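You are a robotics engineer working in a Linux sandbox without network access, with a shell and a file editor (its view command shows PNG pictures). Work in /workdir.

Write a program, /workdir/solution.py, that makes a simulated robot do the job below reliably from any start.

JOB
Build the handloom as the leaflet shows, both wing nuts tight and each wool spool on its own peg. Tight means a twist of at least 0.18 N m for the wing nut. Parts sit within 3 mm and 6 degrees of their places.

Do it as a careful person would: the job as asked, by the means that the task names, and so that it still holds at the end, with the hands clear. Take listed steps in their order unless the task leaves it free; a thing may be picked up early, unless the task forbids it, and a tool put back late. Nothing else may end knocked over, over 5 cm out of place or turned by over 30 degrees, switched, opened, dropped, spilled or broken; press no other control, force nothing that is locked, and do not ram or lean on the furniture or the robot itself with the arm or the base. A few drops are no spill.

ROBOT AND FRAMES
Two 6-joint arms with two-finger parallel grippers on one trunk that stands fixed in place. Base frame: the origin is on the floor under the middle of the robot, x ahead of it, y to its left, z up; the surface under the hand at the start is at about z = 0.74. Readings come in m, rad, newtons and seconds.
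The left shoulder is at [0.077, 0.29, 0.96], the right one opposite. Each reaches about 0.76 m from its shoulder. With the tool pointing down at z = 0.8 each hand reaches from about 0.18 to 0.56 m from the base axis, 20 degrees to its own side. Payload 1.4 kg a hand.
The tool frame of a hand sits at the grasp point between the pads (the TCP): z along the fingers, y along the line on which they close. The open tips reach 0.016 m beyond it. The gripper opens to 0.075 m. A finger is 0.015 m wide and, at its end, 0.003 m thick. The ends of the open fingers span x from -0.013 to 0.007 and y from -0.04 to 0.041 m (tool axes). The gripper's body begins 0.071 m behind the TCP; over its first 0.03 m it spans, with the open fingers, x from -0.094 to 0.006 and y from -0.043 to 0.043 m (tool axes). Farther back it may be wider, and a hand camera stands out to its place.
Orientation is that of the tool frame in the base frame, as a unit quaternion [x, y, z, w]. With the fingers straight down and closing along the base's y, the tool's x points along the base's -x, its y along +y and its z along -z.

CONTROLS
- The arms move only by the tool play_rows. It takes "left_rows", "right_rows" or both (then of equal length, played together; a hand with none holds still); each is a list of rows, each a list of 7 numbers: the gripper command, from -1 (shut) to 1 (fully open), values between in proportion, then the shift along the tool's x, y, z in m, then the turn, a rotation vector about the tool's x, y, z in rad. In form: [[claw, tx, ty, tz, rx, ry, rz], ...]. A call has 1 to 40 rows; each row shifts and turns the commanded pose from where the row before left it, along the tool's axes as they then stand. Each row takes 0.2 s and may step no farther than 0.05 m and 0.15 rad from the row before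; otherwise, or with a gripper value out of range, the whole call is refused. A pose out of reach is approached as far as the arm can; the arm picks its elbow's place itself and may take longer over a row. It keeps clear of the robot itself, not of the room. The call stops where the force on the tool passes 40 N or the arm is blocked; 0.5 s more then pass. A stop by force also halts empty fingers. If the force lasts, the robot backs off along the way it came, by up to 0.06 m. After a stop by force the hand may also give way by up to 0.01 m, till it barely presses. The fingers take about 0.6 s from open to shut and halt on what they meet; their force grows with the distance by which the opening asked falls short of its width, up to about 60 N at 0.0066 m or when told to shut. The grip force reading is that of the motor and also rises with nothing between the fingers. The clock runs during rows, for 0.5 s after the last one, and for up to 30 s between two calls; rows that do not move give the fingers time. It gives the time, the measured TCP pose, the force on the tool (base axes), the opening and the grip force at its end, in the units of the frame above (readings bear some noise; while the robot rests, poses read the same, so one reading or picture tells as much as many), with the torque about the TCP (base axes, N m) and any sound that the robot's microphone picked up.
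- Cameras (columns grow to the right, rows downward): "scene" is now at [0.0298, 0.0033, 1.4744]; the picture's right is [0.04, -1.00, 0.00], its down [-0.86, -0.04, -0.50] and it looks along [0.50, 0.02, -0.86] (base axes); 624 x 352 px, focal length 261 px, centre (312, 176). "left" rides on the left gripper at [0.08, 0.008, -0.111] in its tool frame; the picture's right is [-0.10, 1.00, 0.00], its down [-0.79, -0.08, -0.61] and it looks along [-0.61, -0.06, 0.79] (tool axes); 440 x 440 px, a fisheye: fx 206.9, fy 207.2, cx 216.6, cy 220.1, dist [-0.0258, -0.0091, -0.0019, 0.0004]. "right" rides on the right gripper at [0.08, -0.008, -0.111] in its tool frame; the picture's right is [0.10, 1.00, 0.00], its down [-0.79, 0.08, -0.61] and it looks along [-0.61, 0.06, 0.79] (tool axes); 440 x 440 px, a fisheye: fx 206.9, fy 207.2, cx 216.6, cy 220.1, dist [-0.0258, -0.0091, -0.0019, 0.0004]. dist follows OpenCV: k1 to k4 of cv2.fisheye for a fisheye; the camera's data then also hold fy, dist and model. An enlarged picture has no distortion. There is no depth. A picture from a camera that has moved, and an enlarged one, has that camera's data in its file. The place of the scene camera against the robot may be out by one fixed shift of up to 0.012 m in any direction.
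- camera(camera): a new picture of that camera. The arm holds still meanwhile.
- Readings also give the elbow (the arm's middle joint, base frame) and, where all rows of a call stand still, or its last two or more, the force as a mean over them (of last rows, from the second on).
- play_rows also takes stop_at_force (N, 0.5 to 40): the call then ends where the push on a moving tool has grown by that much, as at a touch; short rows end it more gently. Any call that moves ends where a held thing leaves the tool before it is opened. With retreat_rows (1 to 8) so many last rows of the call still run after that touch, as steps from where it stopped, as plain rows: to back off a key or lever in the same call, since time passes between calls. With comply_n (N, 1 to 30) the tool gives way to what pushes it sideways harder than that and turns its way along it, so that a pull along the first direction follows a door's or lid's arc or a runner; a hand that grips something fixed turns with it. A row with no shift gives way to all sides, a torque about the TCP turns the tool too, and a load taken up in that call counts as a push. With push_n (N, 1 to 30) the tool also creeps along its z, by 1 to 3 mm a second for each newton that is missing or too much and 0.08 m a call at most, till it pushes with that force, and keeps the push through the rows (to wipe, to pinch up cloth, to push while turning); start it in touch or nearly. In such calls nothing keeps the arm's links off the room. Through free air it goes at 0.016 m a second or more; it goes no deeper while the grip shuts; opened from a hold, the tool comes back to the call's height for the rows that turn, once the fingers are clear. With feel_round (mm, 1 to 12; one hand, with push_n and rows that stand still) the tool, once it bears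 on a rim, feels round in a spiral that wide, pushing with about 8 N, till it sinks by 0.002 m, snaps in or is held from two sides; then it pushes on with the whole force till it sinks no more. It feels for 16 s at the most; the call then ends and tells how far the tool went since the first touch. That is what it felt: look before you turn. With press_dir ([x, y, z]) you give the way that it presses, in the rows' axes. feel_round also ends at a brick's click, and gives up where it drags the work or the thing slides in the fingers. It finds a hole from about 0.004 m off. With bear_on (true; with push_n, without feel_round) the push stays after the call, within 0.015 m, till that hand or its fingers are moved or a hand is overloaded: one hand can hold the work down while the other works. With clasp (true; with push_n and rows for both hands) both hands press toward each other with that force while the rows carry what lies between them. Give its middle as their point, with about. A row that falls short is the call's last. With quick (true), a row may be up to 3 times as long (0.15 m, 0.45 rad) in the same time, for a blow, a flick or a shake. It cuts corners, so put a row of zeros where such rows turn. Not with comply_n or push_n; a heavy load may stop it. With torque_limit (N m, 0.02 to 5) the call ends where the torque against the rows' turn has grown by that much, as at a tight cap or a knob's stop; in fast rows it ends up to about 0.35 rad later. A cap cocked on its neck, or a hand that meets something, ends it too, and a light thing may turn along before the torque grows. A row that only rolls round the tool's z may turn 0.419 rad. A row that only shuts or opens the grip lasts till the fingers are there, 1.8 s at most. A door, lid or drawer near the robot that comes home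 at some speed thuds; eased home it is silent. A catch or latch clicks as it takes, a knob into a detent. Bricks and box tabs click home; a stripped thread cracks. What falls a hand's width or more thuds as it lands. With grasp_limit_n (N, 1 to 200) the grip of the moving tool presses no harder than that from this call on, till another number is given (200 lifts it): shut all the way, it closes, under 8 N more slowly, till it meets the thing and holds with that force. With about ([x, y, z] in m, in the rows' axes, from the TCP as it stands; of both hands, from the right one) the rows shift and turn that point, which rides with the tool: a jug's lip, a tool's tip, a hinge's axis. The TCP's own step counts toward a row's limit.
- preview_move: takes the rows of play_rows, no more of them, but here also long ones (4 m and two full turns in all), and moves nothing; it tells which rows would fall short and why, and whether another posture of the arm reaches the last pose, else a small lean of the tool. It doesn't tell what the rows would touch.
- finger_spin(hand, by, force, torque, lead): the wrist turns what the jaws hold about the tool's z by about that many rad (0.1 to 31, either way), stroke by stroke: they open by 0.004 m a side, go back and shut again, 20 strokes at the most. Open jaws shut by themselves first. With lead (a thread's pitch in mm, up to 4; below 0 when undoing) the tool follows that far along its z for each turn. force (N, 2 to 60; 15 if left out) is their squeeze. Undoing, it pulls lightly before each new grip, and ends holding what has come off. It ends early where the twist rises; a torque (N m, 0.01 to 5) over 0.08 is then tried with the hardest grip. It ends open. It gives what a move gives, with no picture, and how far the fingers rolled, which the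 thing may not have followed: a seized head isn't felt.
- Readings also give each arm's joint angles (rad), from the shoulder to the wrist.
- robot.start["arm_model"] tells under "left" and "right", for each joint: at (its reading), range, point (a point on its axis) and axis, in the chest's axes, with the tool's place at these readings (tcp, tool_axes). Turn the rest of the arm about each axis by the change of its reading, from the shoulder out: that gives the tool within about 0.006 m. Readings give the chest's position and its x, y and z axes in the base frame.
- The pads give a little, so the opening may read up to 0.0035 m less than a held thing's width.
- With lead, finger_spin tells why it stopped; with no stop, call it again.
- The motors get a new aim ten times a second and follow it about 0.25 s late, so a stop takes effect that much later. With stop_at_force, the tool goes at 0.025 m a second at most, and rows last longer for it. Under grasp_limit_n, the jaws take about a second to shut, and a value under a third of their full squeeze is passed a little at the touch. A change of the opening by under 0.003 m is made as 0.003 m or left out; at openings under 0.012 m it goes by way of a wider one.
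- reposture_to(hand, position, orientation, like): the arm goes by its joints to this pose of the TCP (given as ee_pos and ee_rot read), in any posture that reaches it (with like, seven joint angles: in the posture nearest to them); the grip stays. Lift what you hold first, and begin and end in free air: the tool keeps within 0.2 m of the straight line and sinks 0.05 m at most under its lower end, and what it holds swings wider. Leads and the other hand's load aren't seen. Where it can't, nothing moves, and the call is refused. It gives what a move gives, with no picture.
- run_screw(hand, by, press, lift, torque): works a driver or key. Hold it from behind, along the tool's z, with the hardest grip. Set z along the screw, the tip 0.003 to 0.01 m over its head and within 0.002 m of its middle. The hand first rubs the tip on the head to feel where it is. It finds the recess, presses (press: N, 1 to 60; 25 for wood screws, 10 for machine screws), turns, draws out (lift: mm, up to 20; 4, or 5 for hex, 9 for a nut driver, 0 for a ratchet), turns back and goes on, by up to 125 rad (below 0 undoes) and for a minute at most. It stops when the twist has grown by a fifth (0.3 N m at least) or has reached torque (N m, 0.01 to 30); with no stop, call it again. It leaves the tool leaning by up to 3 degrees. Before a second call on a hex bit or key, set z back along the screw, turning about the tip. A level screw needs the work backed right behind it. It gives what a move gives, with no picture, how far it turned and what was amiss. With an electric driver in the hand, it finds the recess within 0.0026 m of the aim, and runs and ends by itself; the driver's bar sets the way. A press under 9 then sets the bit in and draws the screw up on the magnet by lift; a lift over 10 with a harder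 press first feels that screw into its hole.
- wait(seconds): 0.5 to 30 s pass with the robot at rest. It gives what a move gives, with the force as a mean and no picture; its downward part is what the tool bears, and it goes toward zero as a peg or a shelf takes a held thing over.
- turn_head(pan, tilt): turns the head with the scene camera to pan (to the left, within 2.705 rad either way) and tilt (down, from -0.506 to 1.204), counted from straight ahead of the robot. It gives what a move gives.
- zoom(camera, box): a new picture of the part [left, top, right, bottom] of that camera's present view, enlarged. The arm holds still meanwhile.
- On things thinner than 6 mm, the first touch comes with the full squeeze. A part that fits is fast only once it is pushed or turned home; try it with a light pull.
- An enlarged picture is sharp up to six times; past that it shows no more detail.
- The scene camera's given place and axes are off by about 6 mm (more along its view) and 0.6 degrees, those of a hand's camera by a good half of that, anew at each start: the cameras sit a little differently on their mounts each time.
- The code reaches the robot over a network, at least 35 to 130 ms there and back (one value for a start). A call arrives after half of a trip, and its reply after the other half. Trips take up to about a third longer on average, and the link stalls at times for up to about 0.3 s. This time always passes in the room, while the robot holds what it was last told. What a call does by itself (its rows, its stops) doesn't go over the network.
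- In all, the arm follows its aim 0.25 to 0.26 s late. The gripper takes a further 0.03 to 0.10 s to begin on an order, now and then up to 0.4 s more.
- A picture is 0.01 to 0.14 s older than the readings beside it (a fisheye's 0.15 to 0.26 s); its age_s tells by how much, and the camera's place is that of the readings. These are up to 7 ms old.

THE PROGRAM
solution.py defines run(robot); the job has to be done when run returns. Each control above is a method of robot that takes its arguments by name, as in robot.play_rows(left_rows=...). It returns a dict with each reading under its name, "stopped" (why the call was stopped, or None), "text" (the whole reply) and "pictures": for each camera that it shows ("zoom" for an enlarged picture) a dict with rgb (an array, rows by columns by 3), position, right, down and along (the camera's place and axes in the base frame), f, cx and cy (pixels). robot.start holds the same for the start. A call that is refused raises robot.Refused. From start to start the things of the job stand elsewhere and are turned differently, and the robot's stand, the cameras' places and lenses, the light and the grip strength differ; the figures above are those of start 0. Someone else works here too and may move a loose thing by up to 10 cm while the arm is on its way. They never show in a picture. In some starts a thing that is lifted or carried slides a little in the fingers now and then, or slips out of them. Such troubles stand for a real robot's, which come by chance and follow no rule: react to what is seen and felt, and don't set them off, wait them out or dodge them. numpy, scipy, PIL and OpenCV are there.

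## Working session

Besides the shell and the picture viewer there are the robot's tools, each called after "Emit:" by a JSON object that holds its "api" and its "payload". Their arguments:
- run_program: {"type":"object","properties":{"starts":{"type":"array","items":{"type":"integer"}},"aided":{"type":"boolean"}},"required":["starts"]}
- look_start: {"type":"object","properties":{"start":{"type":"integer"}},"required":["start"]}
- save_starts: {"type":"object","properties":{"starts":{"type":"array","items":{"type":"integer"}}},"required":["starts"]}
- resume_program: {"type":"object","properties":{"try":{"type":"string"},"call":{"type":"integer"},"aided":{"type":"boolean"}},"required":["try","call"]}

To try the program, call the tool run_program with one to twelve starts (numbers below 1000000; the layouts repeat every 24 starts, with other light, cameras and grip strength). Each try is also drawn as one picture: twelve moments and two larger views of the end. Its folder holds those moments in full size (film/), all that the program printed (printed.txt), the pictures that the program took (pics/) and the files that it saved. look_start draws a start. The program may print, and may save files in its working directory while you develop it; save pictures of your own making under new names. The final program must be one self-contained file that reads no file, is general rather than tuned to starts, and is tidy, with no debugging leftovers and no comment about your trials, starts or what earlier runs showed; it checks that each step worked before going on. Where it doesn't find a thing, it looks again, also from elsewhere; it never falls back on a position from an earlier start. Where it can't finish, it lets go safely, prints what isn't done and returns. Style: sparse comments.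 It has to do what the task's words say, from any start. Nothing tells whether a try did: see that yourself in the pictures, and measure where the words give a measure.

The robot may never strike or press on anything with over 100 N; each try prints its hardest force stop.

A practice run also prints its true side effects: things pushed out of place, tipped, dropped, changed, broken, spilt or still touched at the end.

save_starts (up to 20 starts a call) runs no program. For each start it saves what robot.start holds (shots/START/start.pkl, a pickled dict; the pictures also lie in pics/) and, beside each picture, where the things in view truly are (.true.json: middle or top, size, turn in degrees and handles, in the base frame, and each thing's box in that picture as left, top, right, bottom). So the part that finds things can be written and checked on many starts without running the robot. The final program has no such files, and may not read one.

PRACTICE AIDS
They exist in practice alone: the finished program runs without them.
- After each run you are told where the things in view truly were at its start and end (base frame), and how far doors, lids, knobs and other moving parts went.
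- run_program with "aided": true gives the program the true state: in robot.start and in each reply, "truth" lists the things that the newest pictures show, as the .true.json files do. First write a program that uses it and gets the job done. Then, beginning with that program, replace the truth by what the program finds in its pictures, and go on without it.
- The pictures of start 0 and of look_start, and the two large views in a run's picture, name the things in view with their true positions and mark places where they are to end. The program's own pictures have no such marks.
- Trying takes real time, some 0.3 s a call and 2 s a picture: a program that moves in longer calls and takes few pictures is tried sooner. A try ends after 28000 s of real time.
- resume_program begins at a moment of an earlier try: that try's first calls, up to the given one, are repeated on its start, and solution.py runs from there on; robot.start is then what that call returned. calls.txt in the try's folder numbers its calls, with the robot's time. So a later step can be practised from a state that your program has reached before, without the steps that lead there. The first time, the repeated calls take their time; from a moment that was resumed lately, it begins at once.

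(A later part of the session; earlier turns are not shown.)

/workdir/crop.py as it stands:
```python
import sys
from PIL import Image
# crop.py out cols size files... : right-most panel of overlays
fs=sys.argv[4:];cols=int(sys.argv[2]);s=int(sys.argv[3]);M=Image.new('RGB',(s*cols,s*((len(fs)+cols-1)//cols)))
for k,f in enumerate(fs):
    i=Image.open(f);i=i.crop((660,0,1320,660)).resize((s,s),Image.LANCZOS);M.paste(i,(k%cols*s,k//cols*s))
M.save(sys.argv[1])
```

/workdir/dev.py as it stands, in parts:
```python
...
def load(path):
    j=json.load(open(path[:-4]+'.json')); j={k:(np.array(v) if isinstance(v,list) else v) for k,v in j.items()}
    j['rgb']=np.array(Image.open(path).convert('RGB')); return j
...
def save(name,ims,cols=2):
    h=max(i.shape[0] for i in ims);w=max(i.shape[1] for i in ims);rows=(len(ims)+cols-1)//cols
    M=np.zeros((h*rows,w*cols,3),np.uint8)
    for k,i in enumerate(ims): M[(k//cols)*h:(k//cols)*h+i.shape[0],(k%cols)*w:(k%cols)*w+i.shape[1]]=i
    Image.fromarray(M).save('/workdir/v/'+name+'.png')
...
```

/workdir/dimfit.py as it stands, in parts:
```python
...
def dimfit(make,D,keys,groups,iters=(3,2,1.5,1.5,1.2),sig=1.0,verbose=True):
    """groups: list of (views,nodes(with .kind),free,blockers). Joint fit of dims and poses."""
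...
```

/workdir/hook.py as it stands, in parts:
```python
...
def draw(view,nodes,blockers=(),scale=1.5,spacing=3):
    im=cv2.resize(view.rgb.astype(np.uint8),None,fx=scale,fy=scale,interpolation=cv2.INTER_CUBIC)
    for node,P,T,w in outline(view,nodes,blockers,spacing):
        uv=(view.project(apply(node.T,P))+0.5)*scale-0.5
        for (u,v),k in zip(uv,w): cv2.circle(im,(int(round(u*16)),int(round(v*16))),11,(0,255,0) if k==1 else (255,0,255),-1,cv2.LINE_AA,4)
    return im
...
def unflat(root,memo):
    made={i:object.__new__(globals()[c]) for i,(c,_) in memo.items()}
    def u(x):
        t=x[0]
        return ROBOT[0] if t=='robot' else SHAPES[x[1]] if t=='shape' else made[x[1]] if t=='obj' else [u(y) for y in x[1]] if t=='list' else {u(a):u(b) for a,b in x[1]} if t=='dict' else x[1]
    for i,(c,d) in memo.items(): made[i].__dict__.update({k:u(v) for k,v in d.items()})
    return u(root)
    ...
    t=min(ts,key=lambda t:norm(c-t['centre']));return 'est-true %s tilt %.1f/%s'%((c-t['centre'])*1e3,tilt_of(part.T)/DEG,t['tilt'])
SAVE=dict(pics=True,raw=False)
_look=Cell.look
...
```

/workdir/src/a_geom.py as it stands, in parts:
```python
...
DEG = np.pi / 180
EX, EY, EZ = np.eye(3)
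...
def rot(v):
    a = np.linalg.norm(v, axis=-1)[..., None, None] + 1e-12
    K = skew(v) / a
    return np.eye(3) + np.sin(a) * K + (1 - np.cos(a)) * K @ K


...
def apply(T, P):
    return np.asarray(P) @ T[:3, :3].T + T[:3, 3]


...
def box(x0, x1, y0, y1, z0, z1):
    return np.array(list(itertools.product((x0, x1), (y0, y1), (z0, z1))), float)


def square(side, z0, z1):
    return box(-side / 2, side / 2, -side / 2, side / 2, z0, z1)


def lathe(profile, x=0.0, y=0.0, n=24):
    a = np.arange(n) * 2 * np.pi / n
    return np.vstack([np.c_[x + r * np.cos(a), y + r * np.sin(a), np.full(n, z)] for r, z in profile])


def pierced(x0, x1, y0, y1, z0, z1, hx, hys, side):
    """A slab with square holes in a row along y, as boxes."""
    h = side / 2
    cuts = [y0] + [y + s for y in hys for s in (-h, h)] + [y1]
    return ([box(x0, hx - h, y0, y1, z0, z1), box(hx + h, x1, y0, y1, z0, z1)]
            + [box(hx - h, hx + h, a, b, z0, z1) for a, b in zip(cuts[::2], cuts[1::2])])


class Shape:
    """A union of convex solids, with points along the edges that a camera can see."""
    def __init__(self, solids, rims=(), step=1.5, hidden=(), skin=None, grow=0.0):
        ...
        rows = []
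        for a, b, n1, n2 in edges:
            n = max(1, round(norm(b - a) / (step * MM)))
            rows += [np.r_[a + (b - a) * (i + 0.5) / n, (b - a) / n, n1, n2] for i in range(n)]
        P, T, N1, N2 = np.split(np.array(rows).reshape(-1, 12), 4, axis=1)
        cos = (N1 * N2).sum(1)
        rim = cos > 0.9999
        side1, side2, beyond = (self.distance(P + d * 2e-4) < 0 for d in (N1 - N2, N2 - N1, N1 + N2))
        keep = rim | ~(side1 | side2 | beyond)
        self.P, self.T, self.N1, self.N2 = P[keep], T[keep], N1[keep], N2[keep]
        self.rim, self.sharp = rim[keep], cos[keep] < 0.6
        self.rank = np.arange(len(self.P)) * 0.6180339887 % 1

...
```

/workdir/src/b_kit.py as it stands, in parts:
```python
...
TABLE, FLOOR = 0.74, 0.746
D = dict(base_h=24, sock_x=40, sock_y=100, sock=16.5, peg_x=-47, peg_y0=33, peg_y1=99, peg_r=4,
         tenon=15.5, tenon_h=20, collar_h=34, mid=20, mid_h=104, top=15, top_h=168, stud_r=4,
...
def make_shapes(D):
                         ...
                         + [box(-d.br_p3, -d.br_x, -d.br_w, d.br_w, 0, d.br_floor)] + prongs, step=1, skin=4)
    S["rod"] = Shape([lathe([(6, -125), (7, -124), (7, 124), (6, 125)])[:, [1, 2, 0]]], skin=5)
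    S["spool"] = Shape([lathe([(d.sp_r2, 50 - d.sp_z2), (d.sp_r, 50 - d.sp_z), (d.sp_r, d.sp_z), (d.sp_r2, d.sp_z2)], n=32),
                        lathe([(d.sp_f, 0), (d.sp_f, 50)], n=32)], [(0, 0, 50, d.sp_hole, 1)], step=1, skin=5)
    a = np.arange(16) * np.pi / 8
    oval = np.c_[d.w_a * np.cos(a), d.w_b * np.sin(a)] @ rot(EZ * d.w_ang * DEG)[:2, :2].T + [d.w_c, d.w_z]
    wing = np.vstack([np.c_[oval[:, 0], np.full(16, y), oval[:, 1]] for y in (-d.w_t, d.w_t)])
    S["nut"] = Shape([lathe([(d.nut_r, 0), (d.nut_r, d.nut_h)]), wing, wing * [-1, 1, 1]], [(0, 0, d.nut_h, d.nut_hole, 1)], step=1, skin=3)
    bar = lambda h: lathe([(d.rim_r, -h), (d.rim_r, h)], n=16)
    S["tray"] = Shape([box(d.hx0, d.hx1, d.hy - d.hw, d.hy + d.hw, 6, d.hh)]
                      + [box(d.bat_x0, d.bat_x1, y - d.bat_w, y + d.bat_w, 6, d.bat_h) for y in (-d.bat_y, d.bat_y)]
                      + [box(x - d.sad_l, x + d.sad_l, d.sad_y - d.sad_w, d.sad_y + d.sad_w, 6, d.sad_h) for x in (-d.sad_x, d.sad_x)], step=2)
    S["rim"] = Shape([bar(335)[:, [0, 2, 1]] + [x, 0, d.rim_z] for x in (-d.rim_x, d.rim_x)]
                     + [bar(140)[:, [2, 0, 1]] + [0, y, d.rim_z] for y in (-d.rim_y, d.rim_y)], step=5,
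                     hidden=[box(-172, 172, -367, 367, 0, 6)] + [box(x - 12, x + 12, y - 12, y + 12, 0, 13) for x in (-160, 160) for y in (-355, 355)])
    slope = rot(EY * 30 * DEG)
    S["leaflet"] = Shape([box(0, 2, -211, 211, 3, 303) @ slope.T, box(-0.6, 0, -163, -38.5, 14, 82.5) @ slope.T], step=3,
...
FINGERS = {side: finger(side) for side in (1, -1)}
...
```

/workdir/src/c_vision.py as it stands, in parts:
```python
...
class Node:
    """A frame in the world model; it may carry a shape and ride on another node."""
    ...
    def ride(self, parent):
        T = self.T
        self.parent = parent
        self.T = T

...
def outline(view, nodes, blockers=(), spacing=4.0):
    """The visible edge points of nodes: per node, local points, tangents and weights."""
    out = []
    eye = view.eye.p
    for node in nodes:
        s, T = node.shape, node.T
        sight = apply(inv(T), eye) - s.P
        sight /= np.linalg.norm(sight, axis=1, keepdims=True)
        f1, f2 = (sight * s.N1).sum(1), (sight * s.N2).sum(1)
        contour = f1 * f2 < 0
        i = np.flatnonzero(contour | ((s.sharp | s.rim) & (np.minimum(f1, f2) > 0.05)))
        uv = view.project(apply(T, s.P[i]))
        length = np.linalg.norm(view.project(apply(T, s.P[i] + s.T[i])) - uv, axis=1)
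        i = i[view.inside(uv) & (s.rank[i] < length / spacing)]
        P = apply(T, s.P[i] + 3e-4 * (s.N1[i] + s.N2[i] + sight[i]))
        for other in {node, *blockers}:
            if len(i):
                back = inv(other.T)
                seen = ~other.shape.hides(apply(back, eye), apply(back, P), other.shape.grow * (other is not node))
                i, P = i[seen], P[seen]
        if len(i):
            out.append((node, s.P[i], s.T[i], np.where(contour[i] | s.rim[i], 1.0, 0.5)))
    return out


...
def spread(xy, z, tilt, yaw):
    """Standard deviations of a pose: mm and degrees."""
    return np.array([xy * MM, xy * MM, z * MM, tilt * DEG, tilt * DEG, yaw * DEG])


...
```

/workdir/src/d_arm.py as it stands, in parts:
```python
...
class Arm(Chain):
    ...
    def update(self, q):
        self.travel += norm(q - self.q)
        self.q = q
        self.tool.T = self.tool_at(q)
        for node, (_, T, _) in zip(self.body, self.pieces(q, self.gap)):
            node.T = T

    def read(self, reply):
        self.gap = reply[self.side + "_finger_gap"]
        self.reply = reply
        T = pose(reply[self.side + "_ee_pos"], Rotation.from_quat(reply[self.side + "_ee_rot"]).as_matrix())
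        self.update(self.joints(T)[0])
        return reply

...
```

View /workdir/v/a.png

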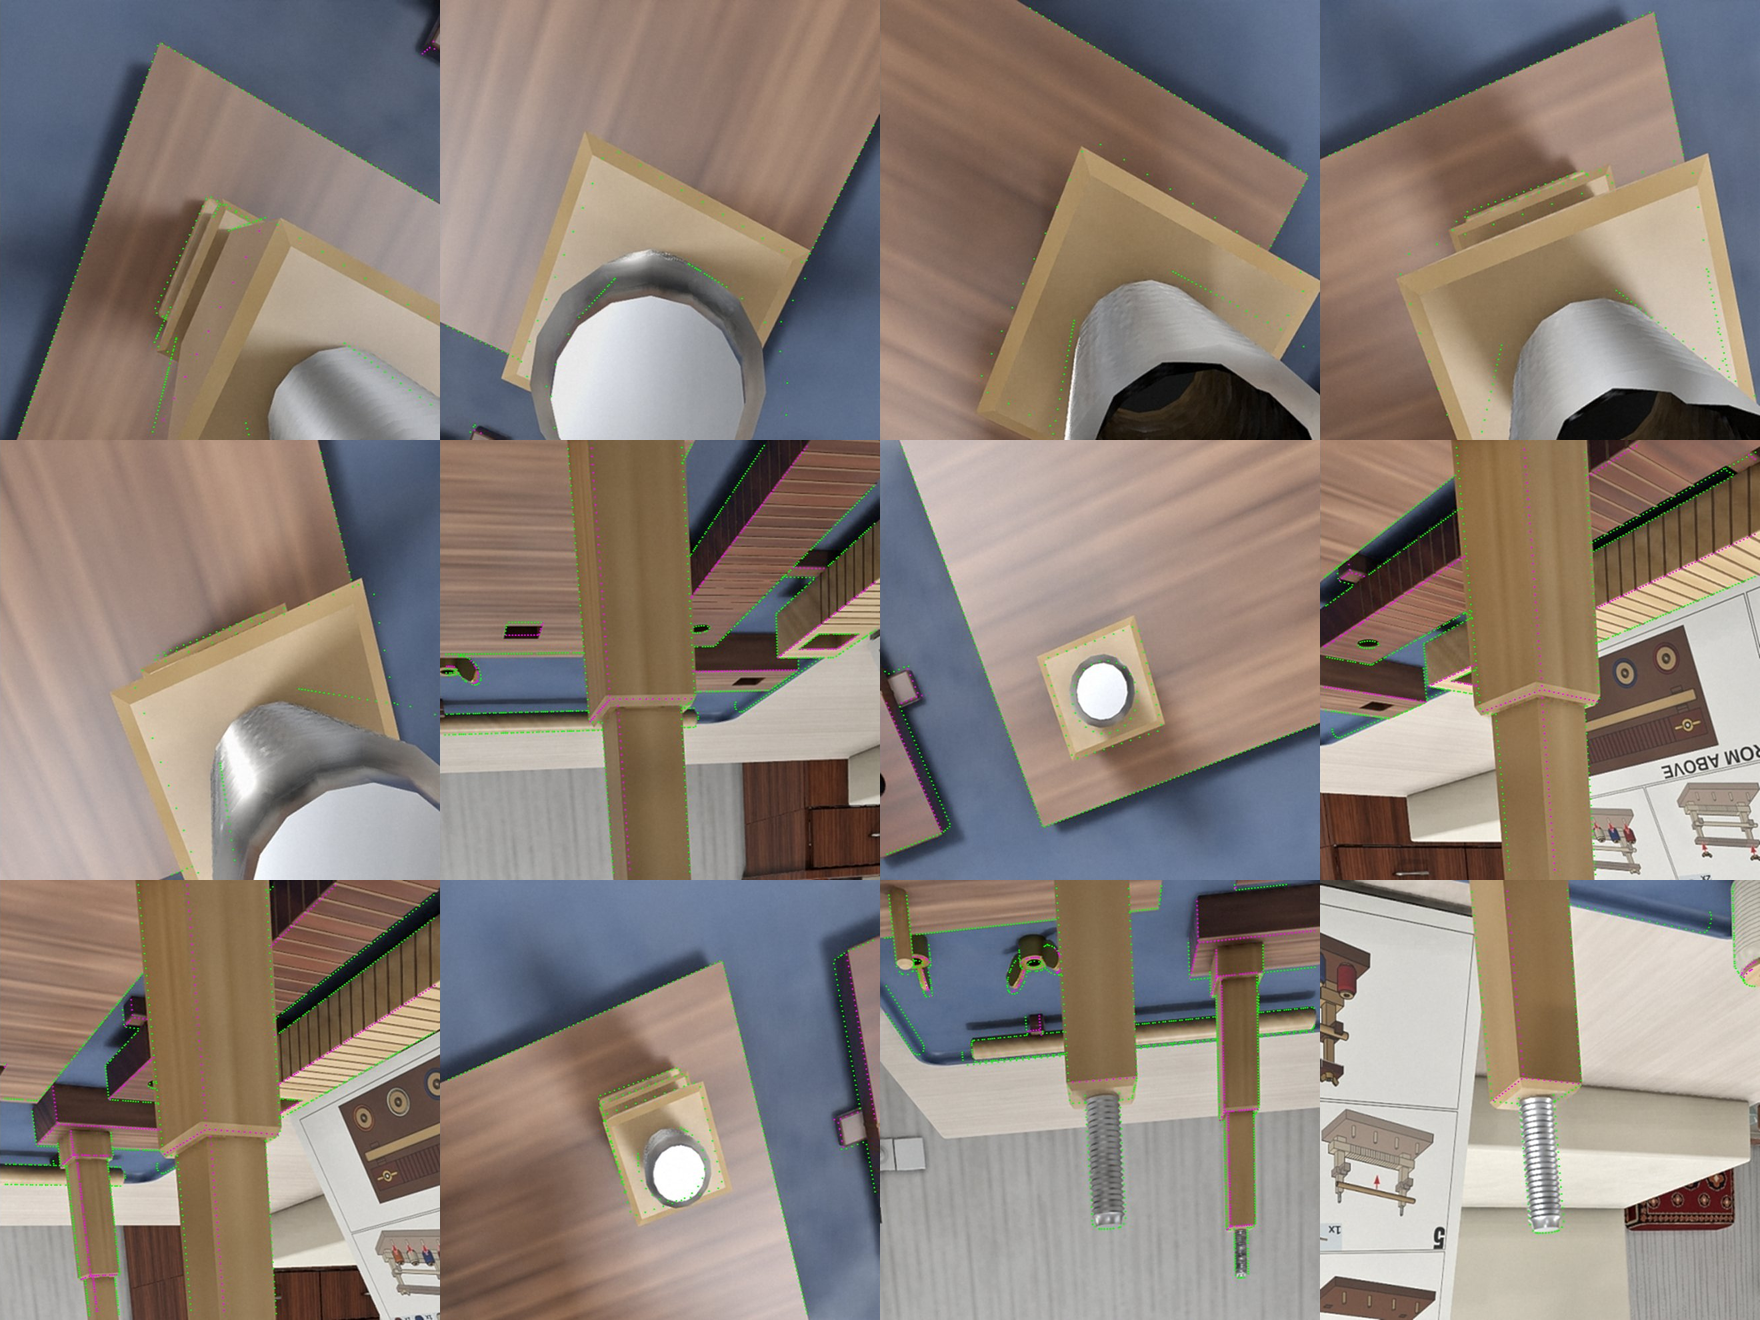

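```bash
cd /workdir; ./py crop.py v/a.png 5 400 $(ls runs/020_start0/o/*.jpg | sed -n '16,25p;26,27p;31,32p;36p;41p;46,49p')
```

```text
(no output)
```

View /workdir/v/a.png

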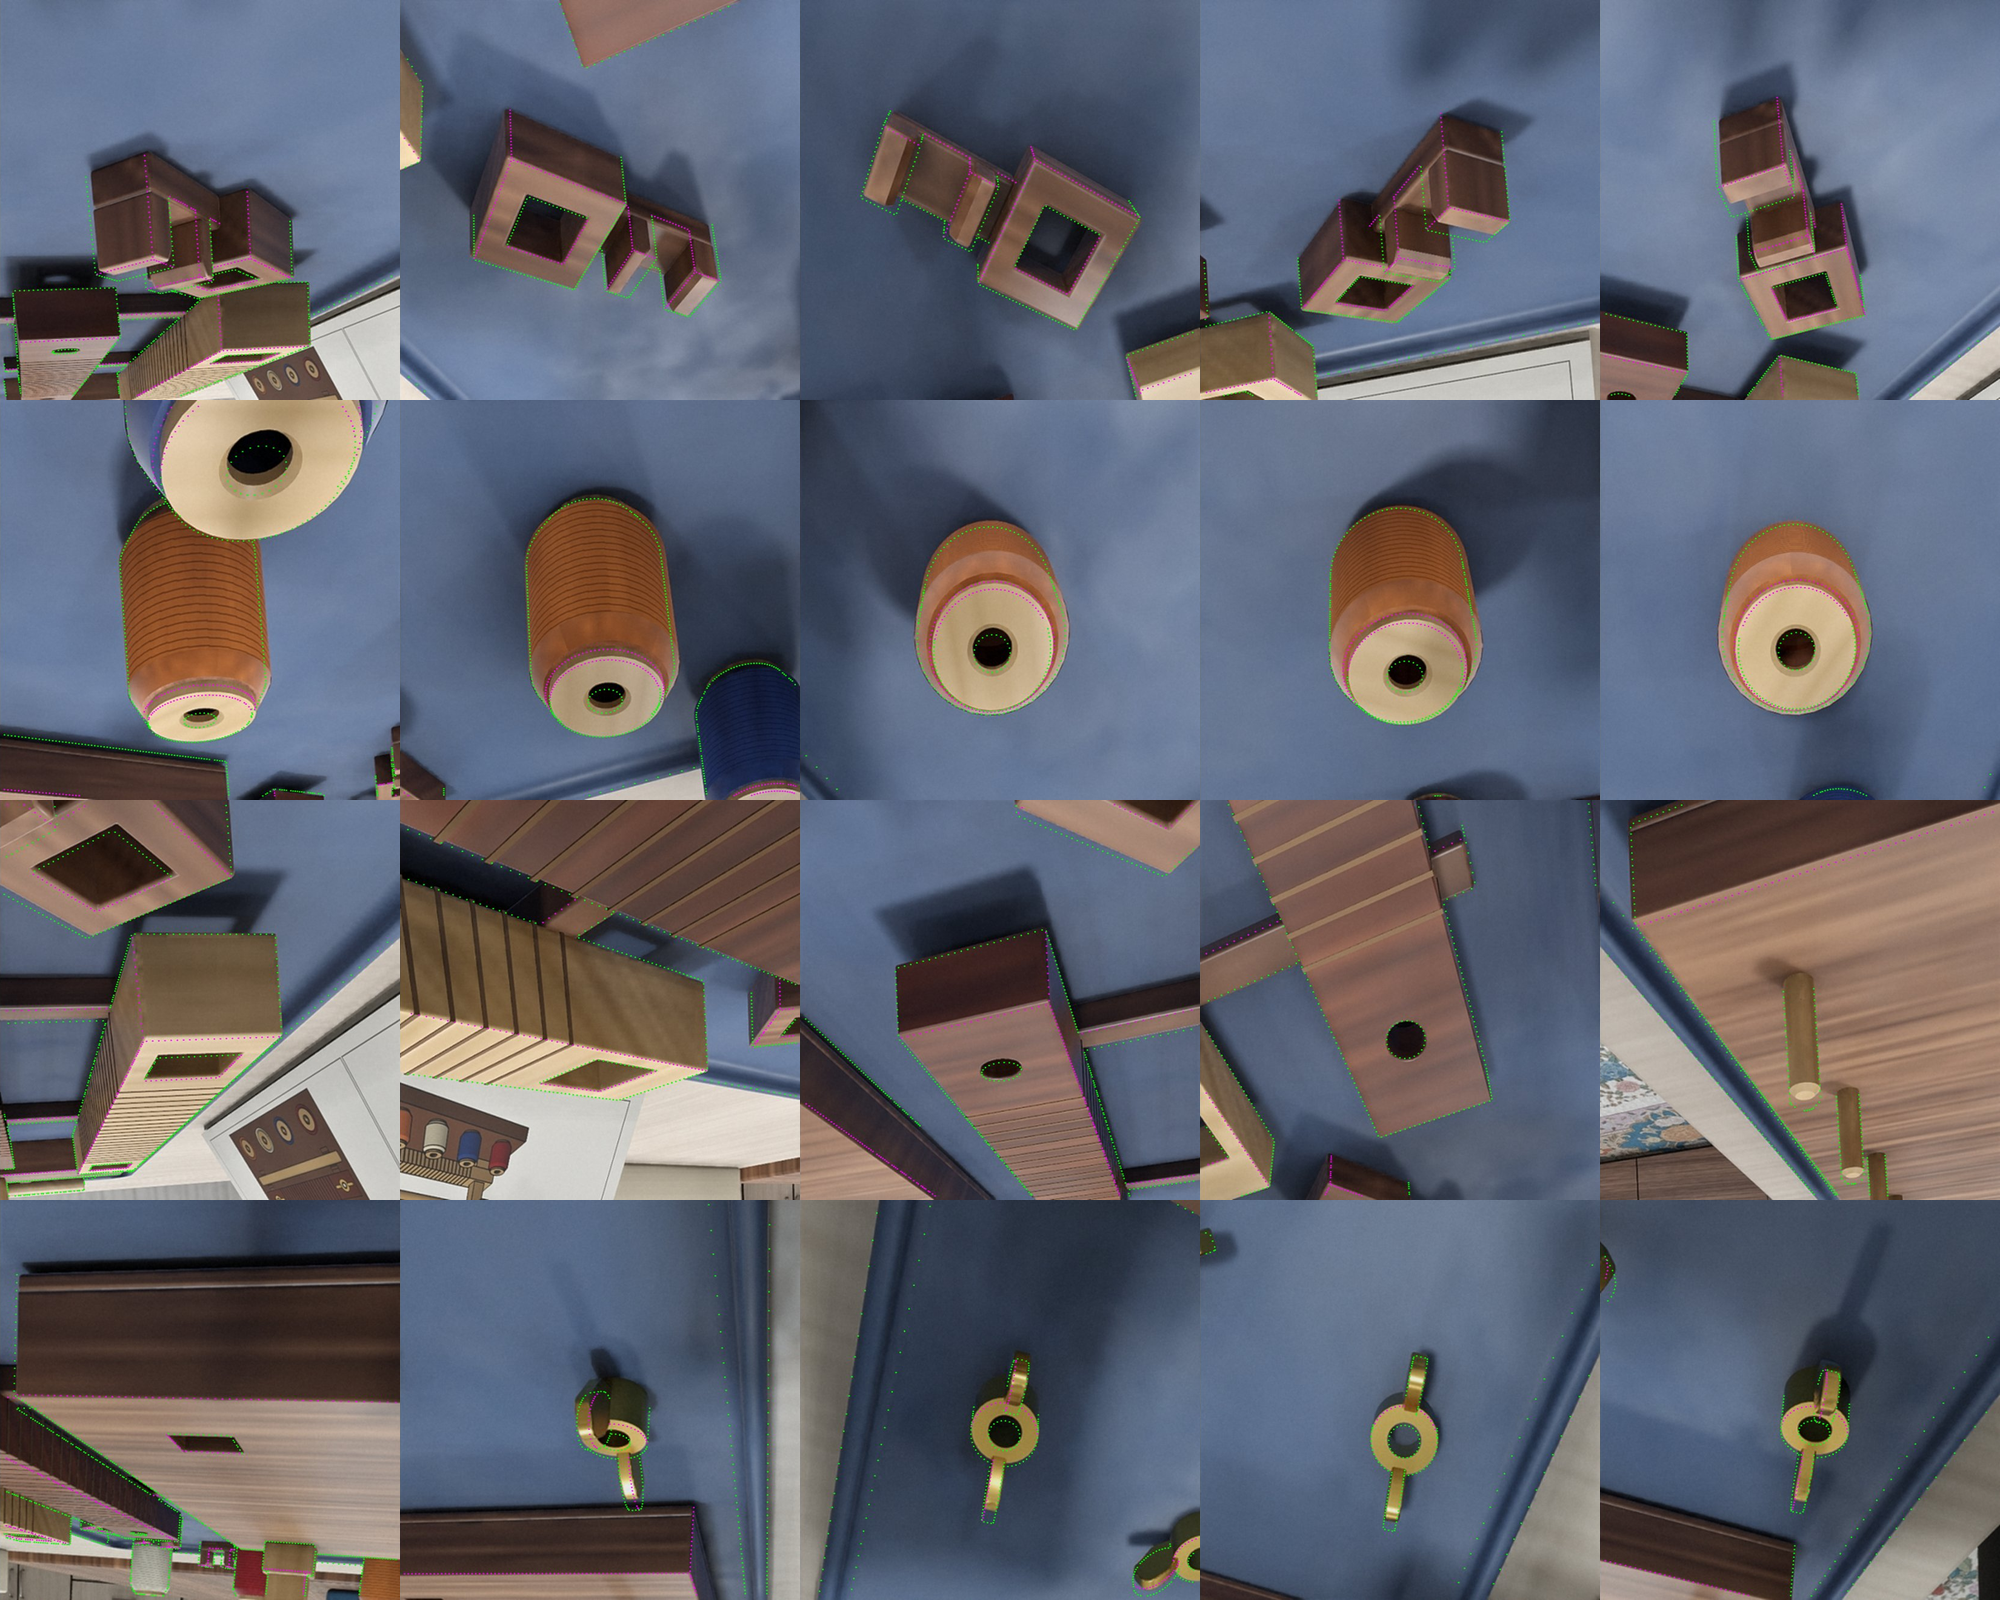

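```bash
cd /workdir; python3 - <<'EOF'
p='/workdir/src/a_geom.py';s=open(p).read()
s=s.replace('''def square(side, z0, z1):
    return box(-side / 2, side / 2, -side / 2, side / 2, z0, z1)
''','''def squares(*profile):
    return np.vstack([box(-side / 2, side / 2, -side / 2, side / 2, z, z)[::2] for side, z in profile])
''')
s=s.replace('''        keep = rim | ~(side1 | side2 | beyond)
''','''        hollow = beyond & (side1 != side2) & (abs(cos) < 0.1)
        N1, N2 = np.where((hollow & side1)[:, None], -N1, N1), np.where((hollow & side2)[:, None], -N2, N2)
        keep = rim | hollow | ~(side1 | side2 | beyond)
''')
s=s.replace("self.rim, self.sharp = rim[keep], cos[keep] < 0.6","self.rim, self.hollow, self.sharp = rim[keep], hollow[keep], cos[keep] < 0.6")
open(p,'w').write(s)
p='/workdir/src/c_vision.py';s=open(p).read()
s=s.replace("contour = f1 * f2 < 0\n","contour = (f1 * f2 < 0) & ~s.hollow\n")
s=s.replace("P = apply(T, s.P[i] + 3e-4 * (s.N1[i] + s.N2[i] + sight[i]))","P = apply(T, s.P[i] + np.where(s.rim[i, None], 1e-3, 3e-4) * (s.N1[i] + s.N2[i] + sight[i]))")
open(p,'w').write(s)
p='/workdir/src/b_kit.py';s=open(p).read()
i=s.index("D = dict(");j=s.index("    bar = lambda h")
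s=s[:i]+'''D = dict(base_x=75, base_y=135, base_h=24, sock_x=40, sock_y=100, sock=16.5, peg_x=-47, peg_y0=33, peg_y1=99, peg_r=4, peg_h=54, peg_c=1.5, peg_cr=2.8,
         tenon=15.5, tenon_c=2, tenon_cw=1, tenon_h=20, collar=26, collar_h=34, mid=20, mid_h=104, top=15, top_h=168, ch=2, cw=1, stud_r=4, stud_h=198,
         low_x=17, low_y=125, low_h=22, low_hole=22.4, top_x=17, top_y=125, top_hh=16, top_hole=5, br_x=15, br_y=16, br_h=16, br_hole=16.5, br_w=8, br_pw=7.3, br_floor=6, br_p0=21, br_p1=26,
         br_p2=44, br_p3=49.5, br_c=3, br_cw=2.5, br_top=20.5, sp_r=17.9, sp_r2=14.5, sp_f=14, sp_z=42, sp_z2=47, sp_hole=4.6, sp_hz=48.5, sp_h=50,
         nut_r=8.3, nut_h=10, nut_hole=4.3, w_c=13, w_z=11.5, w_a=9, w_b=5.5, w_ang=52, w_t=1.5, rod_r=7, rod_l=125,
         hx0=25, hx1=145, hy=-200.5, hw=22, hh=27, rim_x=170, rim_y=365, rim_z=9, rim_r=5,
         bat_x0=28, bat_x1=140, bat_y=75, bat_w=5, bat_h=14, sad_x=78, sad_y=-319, sad_w=14, sad_l=5, sad_h=16)


def make_shapes(D):
    d = type("D", (), D)
    S = {}
    pegs = [-d.peg_y1, -d.peg_y0, d.peg_y0, d.peg_y1]
    S["base"] = Shape(pierced(-d.base_x, d.base_x, -d.base_y, d.base_y, 0, d.base_h, d.sock_x, (-d.sock_y, d.sock_y), d.sock)
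                      + [lathe([(d.peg_r, d.base_h), (d.peg_r, d.peg_h - d.peg_c), (d.peg_cr, d.peg_h)], d.peg_x, y) for y in pegs])
    step = lambda side, z0, z1: squares((side, z0), (side, z1 - d.ch), (side - 2 * d.cw, z1))
    S["post"] = Shape([squares((d.tenon - 2 * d.tenon_cw, 0), (d.tenon, d.tenon_c), (d.tenon, d.tenon_h)), step(d.collar, d.tenon_h, d.collar_h),
                       step(d.mid, d.collar_h, d.mid_h), step(d.top, d.mid_h, d.top_h),
                       lathe([(d.stud_r, d.top_h), (d.stud_r, d.stud_h - 1.2), (3, d.stud_h)])], step=1, skin=4)
    S["lower beam"] = Shape(pierced(-d.low_x, d.low_x, -d.low_y, d.low_y, 0, d.low_h, 0, (-d.sock_y, d.sock_y), d.low_hole), skin=6)
    S["top beam"] = Shape([box(-d.top_x, d.top_x, -d.top_y, d.top_y, 0, d.top_hh)], [(0, y, d.top_hh, d.top_hole, 1) for y in (-d.sock_y, d.sock_y)], skin=6)
    prongs = [np.vstack([box(-a, -b, -d.br_pw, d.br_pw, d.br_floor, d.br_top - d.br_c), box(-a, -b + np.sign(b - a) * d.br_cw, -d.br_pw, d.br_pw, d.br_floor, d.br_top)])
              for a, b in ((d.br_p0, d.br_p1), (d.br_p3, d.br_p2))]
    S["bracket"] = Shape(pierced(-d.br_x, d.br_x, -d.br_y, d.br_y, 0, d.br_h, 0, (0,), d.br_hole)
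                         + [box(-d.br_p3, -d.br_x, -d.br_w, d.br_w, 0, d.br_floor)] + prongs, step=1, skin=4)
    S["rod"] = Shape([lathe([(d.rod_r - 1, -d.rod_l), (d.rod_r, 1 - d.rod_l), (d.rod_r, d.rod_l - 1), (d.rod_r - 1, d.rod_l)])[:, [1, 2, 0]]], skin=5)
    S["spool"] = Shape([lathe([(d.sp_r2, d.sp_h - d.sp_z2), (d.sp_r, d.sp_h - d.sp_z), (d.sp_r, d.sp_z), (d.sp_r2, d.sp_z2)], n=32),
                        lathe([(d.sp_f, 0), (d.sp_f, d.sp_h)], n=32)], [(0, 0, d.sp_hz, d.sp_hole, 1)], step=1, skin=5)
    a = np.arange(16) * np.pi / 8
    oval = np.c_[d.w_a * np.cos(a), d.w_b * np.sin(a)] @ rot(EZ * d.w_ang * DEG)[:2, :2].T + [d.w_c, d.w_z]
    wing = np.vstack([np.c_[oval[:, 0], np.full(16, y), oval[:, 1]] for y in (-d.w_t, d.w_t)])
    S["nut"] = Shape([lathe([(d.nut_r, 0), (d.nut_r, d.nut_h)]), wing, wing * [-1, 1, 1]], [(0, 0, d.nut_h, d.nut_hole, 1)], step=1, skin=3)
'''+s[j:]
open(p,'w').write(s)
EOF
cat >> dev.py <<'EOF'
_d,_s=draw,save
_h=open('/workdir/hook.py').read();exec(compile(_h[:_h.index("SAVE=dict")],'hook','exec'));draw2=draw;draw,save=_d,_s
def raw(path):
    root,memo=pickle.load(open(path,'rb'))
    job,arm,vs=unflat(root,memo);views=[]
    for d in vs:
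        v=object.__new__(View);v.__dict__.update(d);v.rgb=v.rgb.astype(np.float32);v.maps={};views.append(v)
    for a in job.arms:
        for n,(s,_,_) in zip(a.body,[(FINGERS[x][k],0,0) for k in (0,1) for x in (1,-1)]): n.shape=s
    for n in job.marks: n.kind=n.name
    return job,arm,views
EOF
cat > /tmp/d1.py <<'EOF'
from dimfit import *
fs=sorted(glob.glob('runs/020_start0/raw/*.pkl'));groups=[];names=[]
for g in range(14):
    job=None;views=[];free={}
    for f in fs[5*g:5*g+5]:
        j,arm,vs=raw(f);job=job or j
        eye=Node('eye',arm.eye.T);free[eye]=spread(2,2,0.5,0.5)
        # blank out what the own hand covers
        for v in vs:
            v.eye=eye;v.own=[Node('a',n.T,n.shape) for n in arm.body[:5]]
        views+=vs
    for p in job.parts:
        p.ride(None);free[p]=spread(1.5,2 if p.kind=='post' else 0.02 if p.kind in('nut','spool','bracket') else 0.5,0.5 if p.kind in('post','rod') else 0.05,3)
    free[job.tray]=spread(1,0.02,0.02,0.2)
    groups.append((views,job.marks+job.parts,free,job.marks+job.parts))
import dev,dimfit as df
_o=dev.outline
def outl(v,nodes,blockers=(),spacing=4.0): return _o(v,nodes,list(blockers)+getattr(v,'own',[]),spacing)
dev.outline=df.outline=outl
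keys=[k for k in D if k not in('base_x','base_y','tenon','tenon_c','tenon_cw','stud_h','low_y','top_y','rod_l','sp_h')]
if __name__=='__main__':
    D2=df.dimfit(make_shapes,D,keys,groups,iters=(5,4,3,2.5,2,2),sig=1.0)
    pickle.dump(D2,open('/tmp/D2.pkl','wb'))
    for views,nodes,free,bl in groups[:3]+groups[-2:]: print([(n.p*1e3).round(2) for n in nodes if getattr(n,'kind','')=='post'])
    ims=[draw(g[0][k],g[1],g[3],1) for g,k in ((groups[1],1),(groups[2],1),(groups[3],1),(groups[3],3),(groups[3],5),(groups[4],1),(groups[4],5),(groups[7],1),(groups[9],1),(groups[10],1),(groups[11],1),(groups[12],1))]
    save('a',ims,4)
EOF
time ./py /tmp/d1.py
```

```text
rms px 0.76 step 2.42
rms px 0.56 step 0.51
rms px 0.45 step 0.36
rms px 0.40 step 0.27
rms px 0.35 step 0.44
rms px 0.35 step 0.23
base_h=25.55(0.03), sock_x=39.95(0.04), sock_y=100.02(0.02), sock=16.76(0.04), peg_x=-46.13(0.02), peg_y0=32.86(0.05), peg_y1=98.99(0.04), peg_r=3.90(0.01), peg_h=55.70(0.14), peg_c=1.33(0.14), peg_cr=2.60(0.23), tenon_h=18.67(0.10), collar=25.60(0.03), collar_h=33.32(0.09), mid=21.07(0.01), mid_h=103.88(0.08), top=15.70(0.01), top_h=167.92(0.05), ch=1.50(0.06), cw=1.04(0.01), stud_r=3.87(0.01), low_x=17.03(0.01), low_h=21.67(0.02), low_hole=22.57(0.03), top_x=16.95(0.01), top_hh=15.78(0.02), top_hole=5.10(0.02), br_x=15.89(0.02), br_y=15.90(0.02), br_h=15.53(0.04), br_hole=16.79(0.03), br_w=7.95(0.02), br_pw=7.95(0.02), br_floor=7.30(0.06), br_p0=22.20(0.03), br_p1=27.34(0.04), br_p2=43.26(0.06), br_p3=50.00(0.04), br_c=2.61(0.12), br_cw=1.63(0.11), br_top=20.69(0.05), sp_r=18.58(0.02), sp_r2=14.26(0.02), sp_f=14.05(0.01), sp_z=41.91(0.04), sp_z2=48.15(0.04), sp_hole=4.59(0.02), sp_hz=48.86(0.03), nut_r=8.60(0.01), nut_h=10.59(0.04), nut_hole=4.27(0.01), w_c=13.17(0.03), w_z=10.60(0.05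), w_a=9.02(0.05), w_b=5.26(0.02), w_ang=54.10(0.31), w_t=1.80(0.01), rod_r=6.98(0.01), hx0=25.25(0.07), hx1=144.93(0.08), hy=-200.25(0.08), hw=21.94(0.02), hh=26.28(0.05), rim_x=170.87(0.05), rim_y=366.22(0.12), rim_z=9.15(0.05), rim_r=4.67(0.01), bat_x0=28.07(0.07), bat_x1=139.46(0.14), bat_y=75.00(0.05), bat_w=4.78(0.02), bat_h=13.34(0.05), sad_x=75.72(0.09), sad_y=-320.04(0.12), sad_w=13.07(0.05), sad_l=4.65(0.06), sad_h=15.17(0.10)
[array([ 454.36, -188.5 ,  747.17]), array([370.03, 110.94, 752.29])]
[array([ 454.38, -189.4 ,  747.06]), array([370.31, 111.03, 753.41])]
[array([ 454.68, -190.45,  746.74]), array([370.65, 110.95, 752.35])]
[array([ 454.4 , -189.38,  747.64]), array([371.03, 113.28, 750.35])]
[array([ 454.42, -189.24,  748.96]), array([370.34, 110.87, 750.88])]
real	8m12.938s
user	8m5.548s
sys	0m1.950s
```

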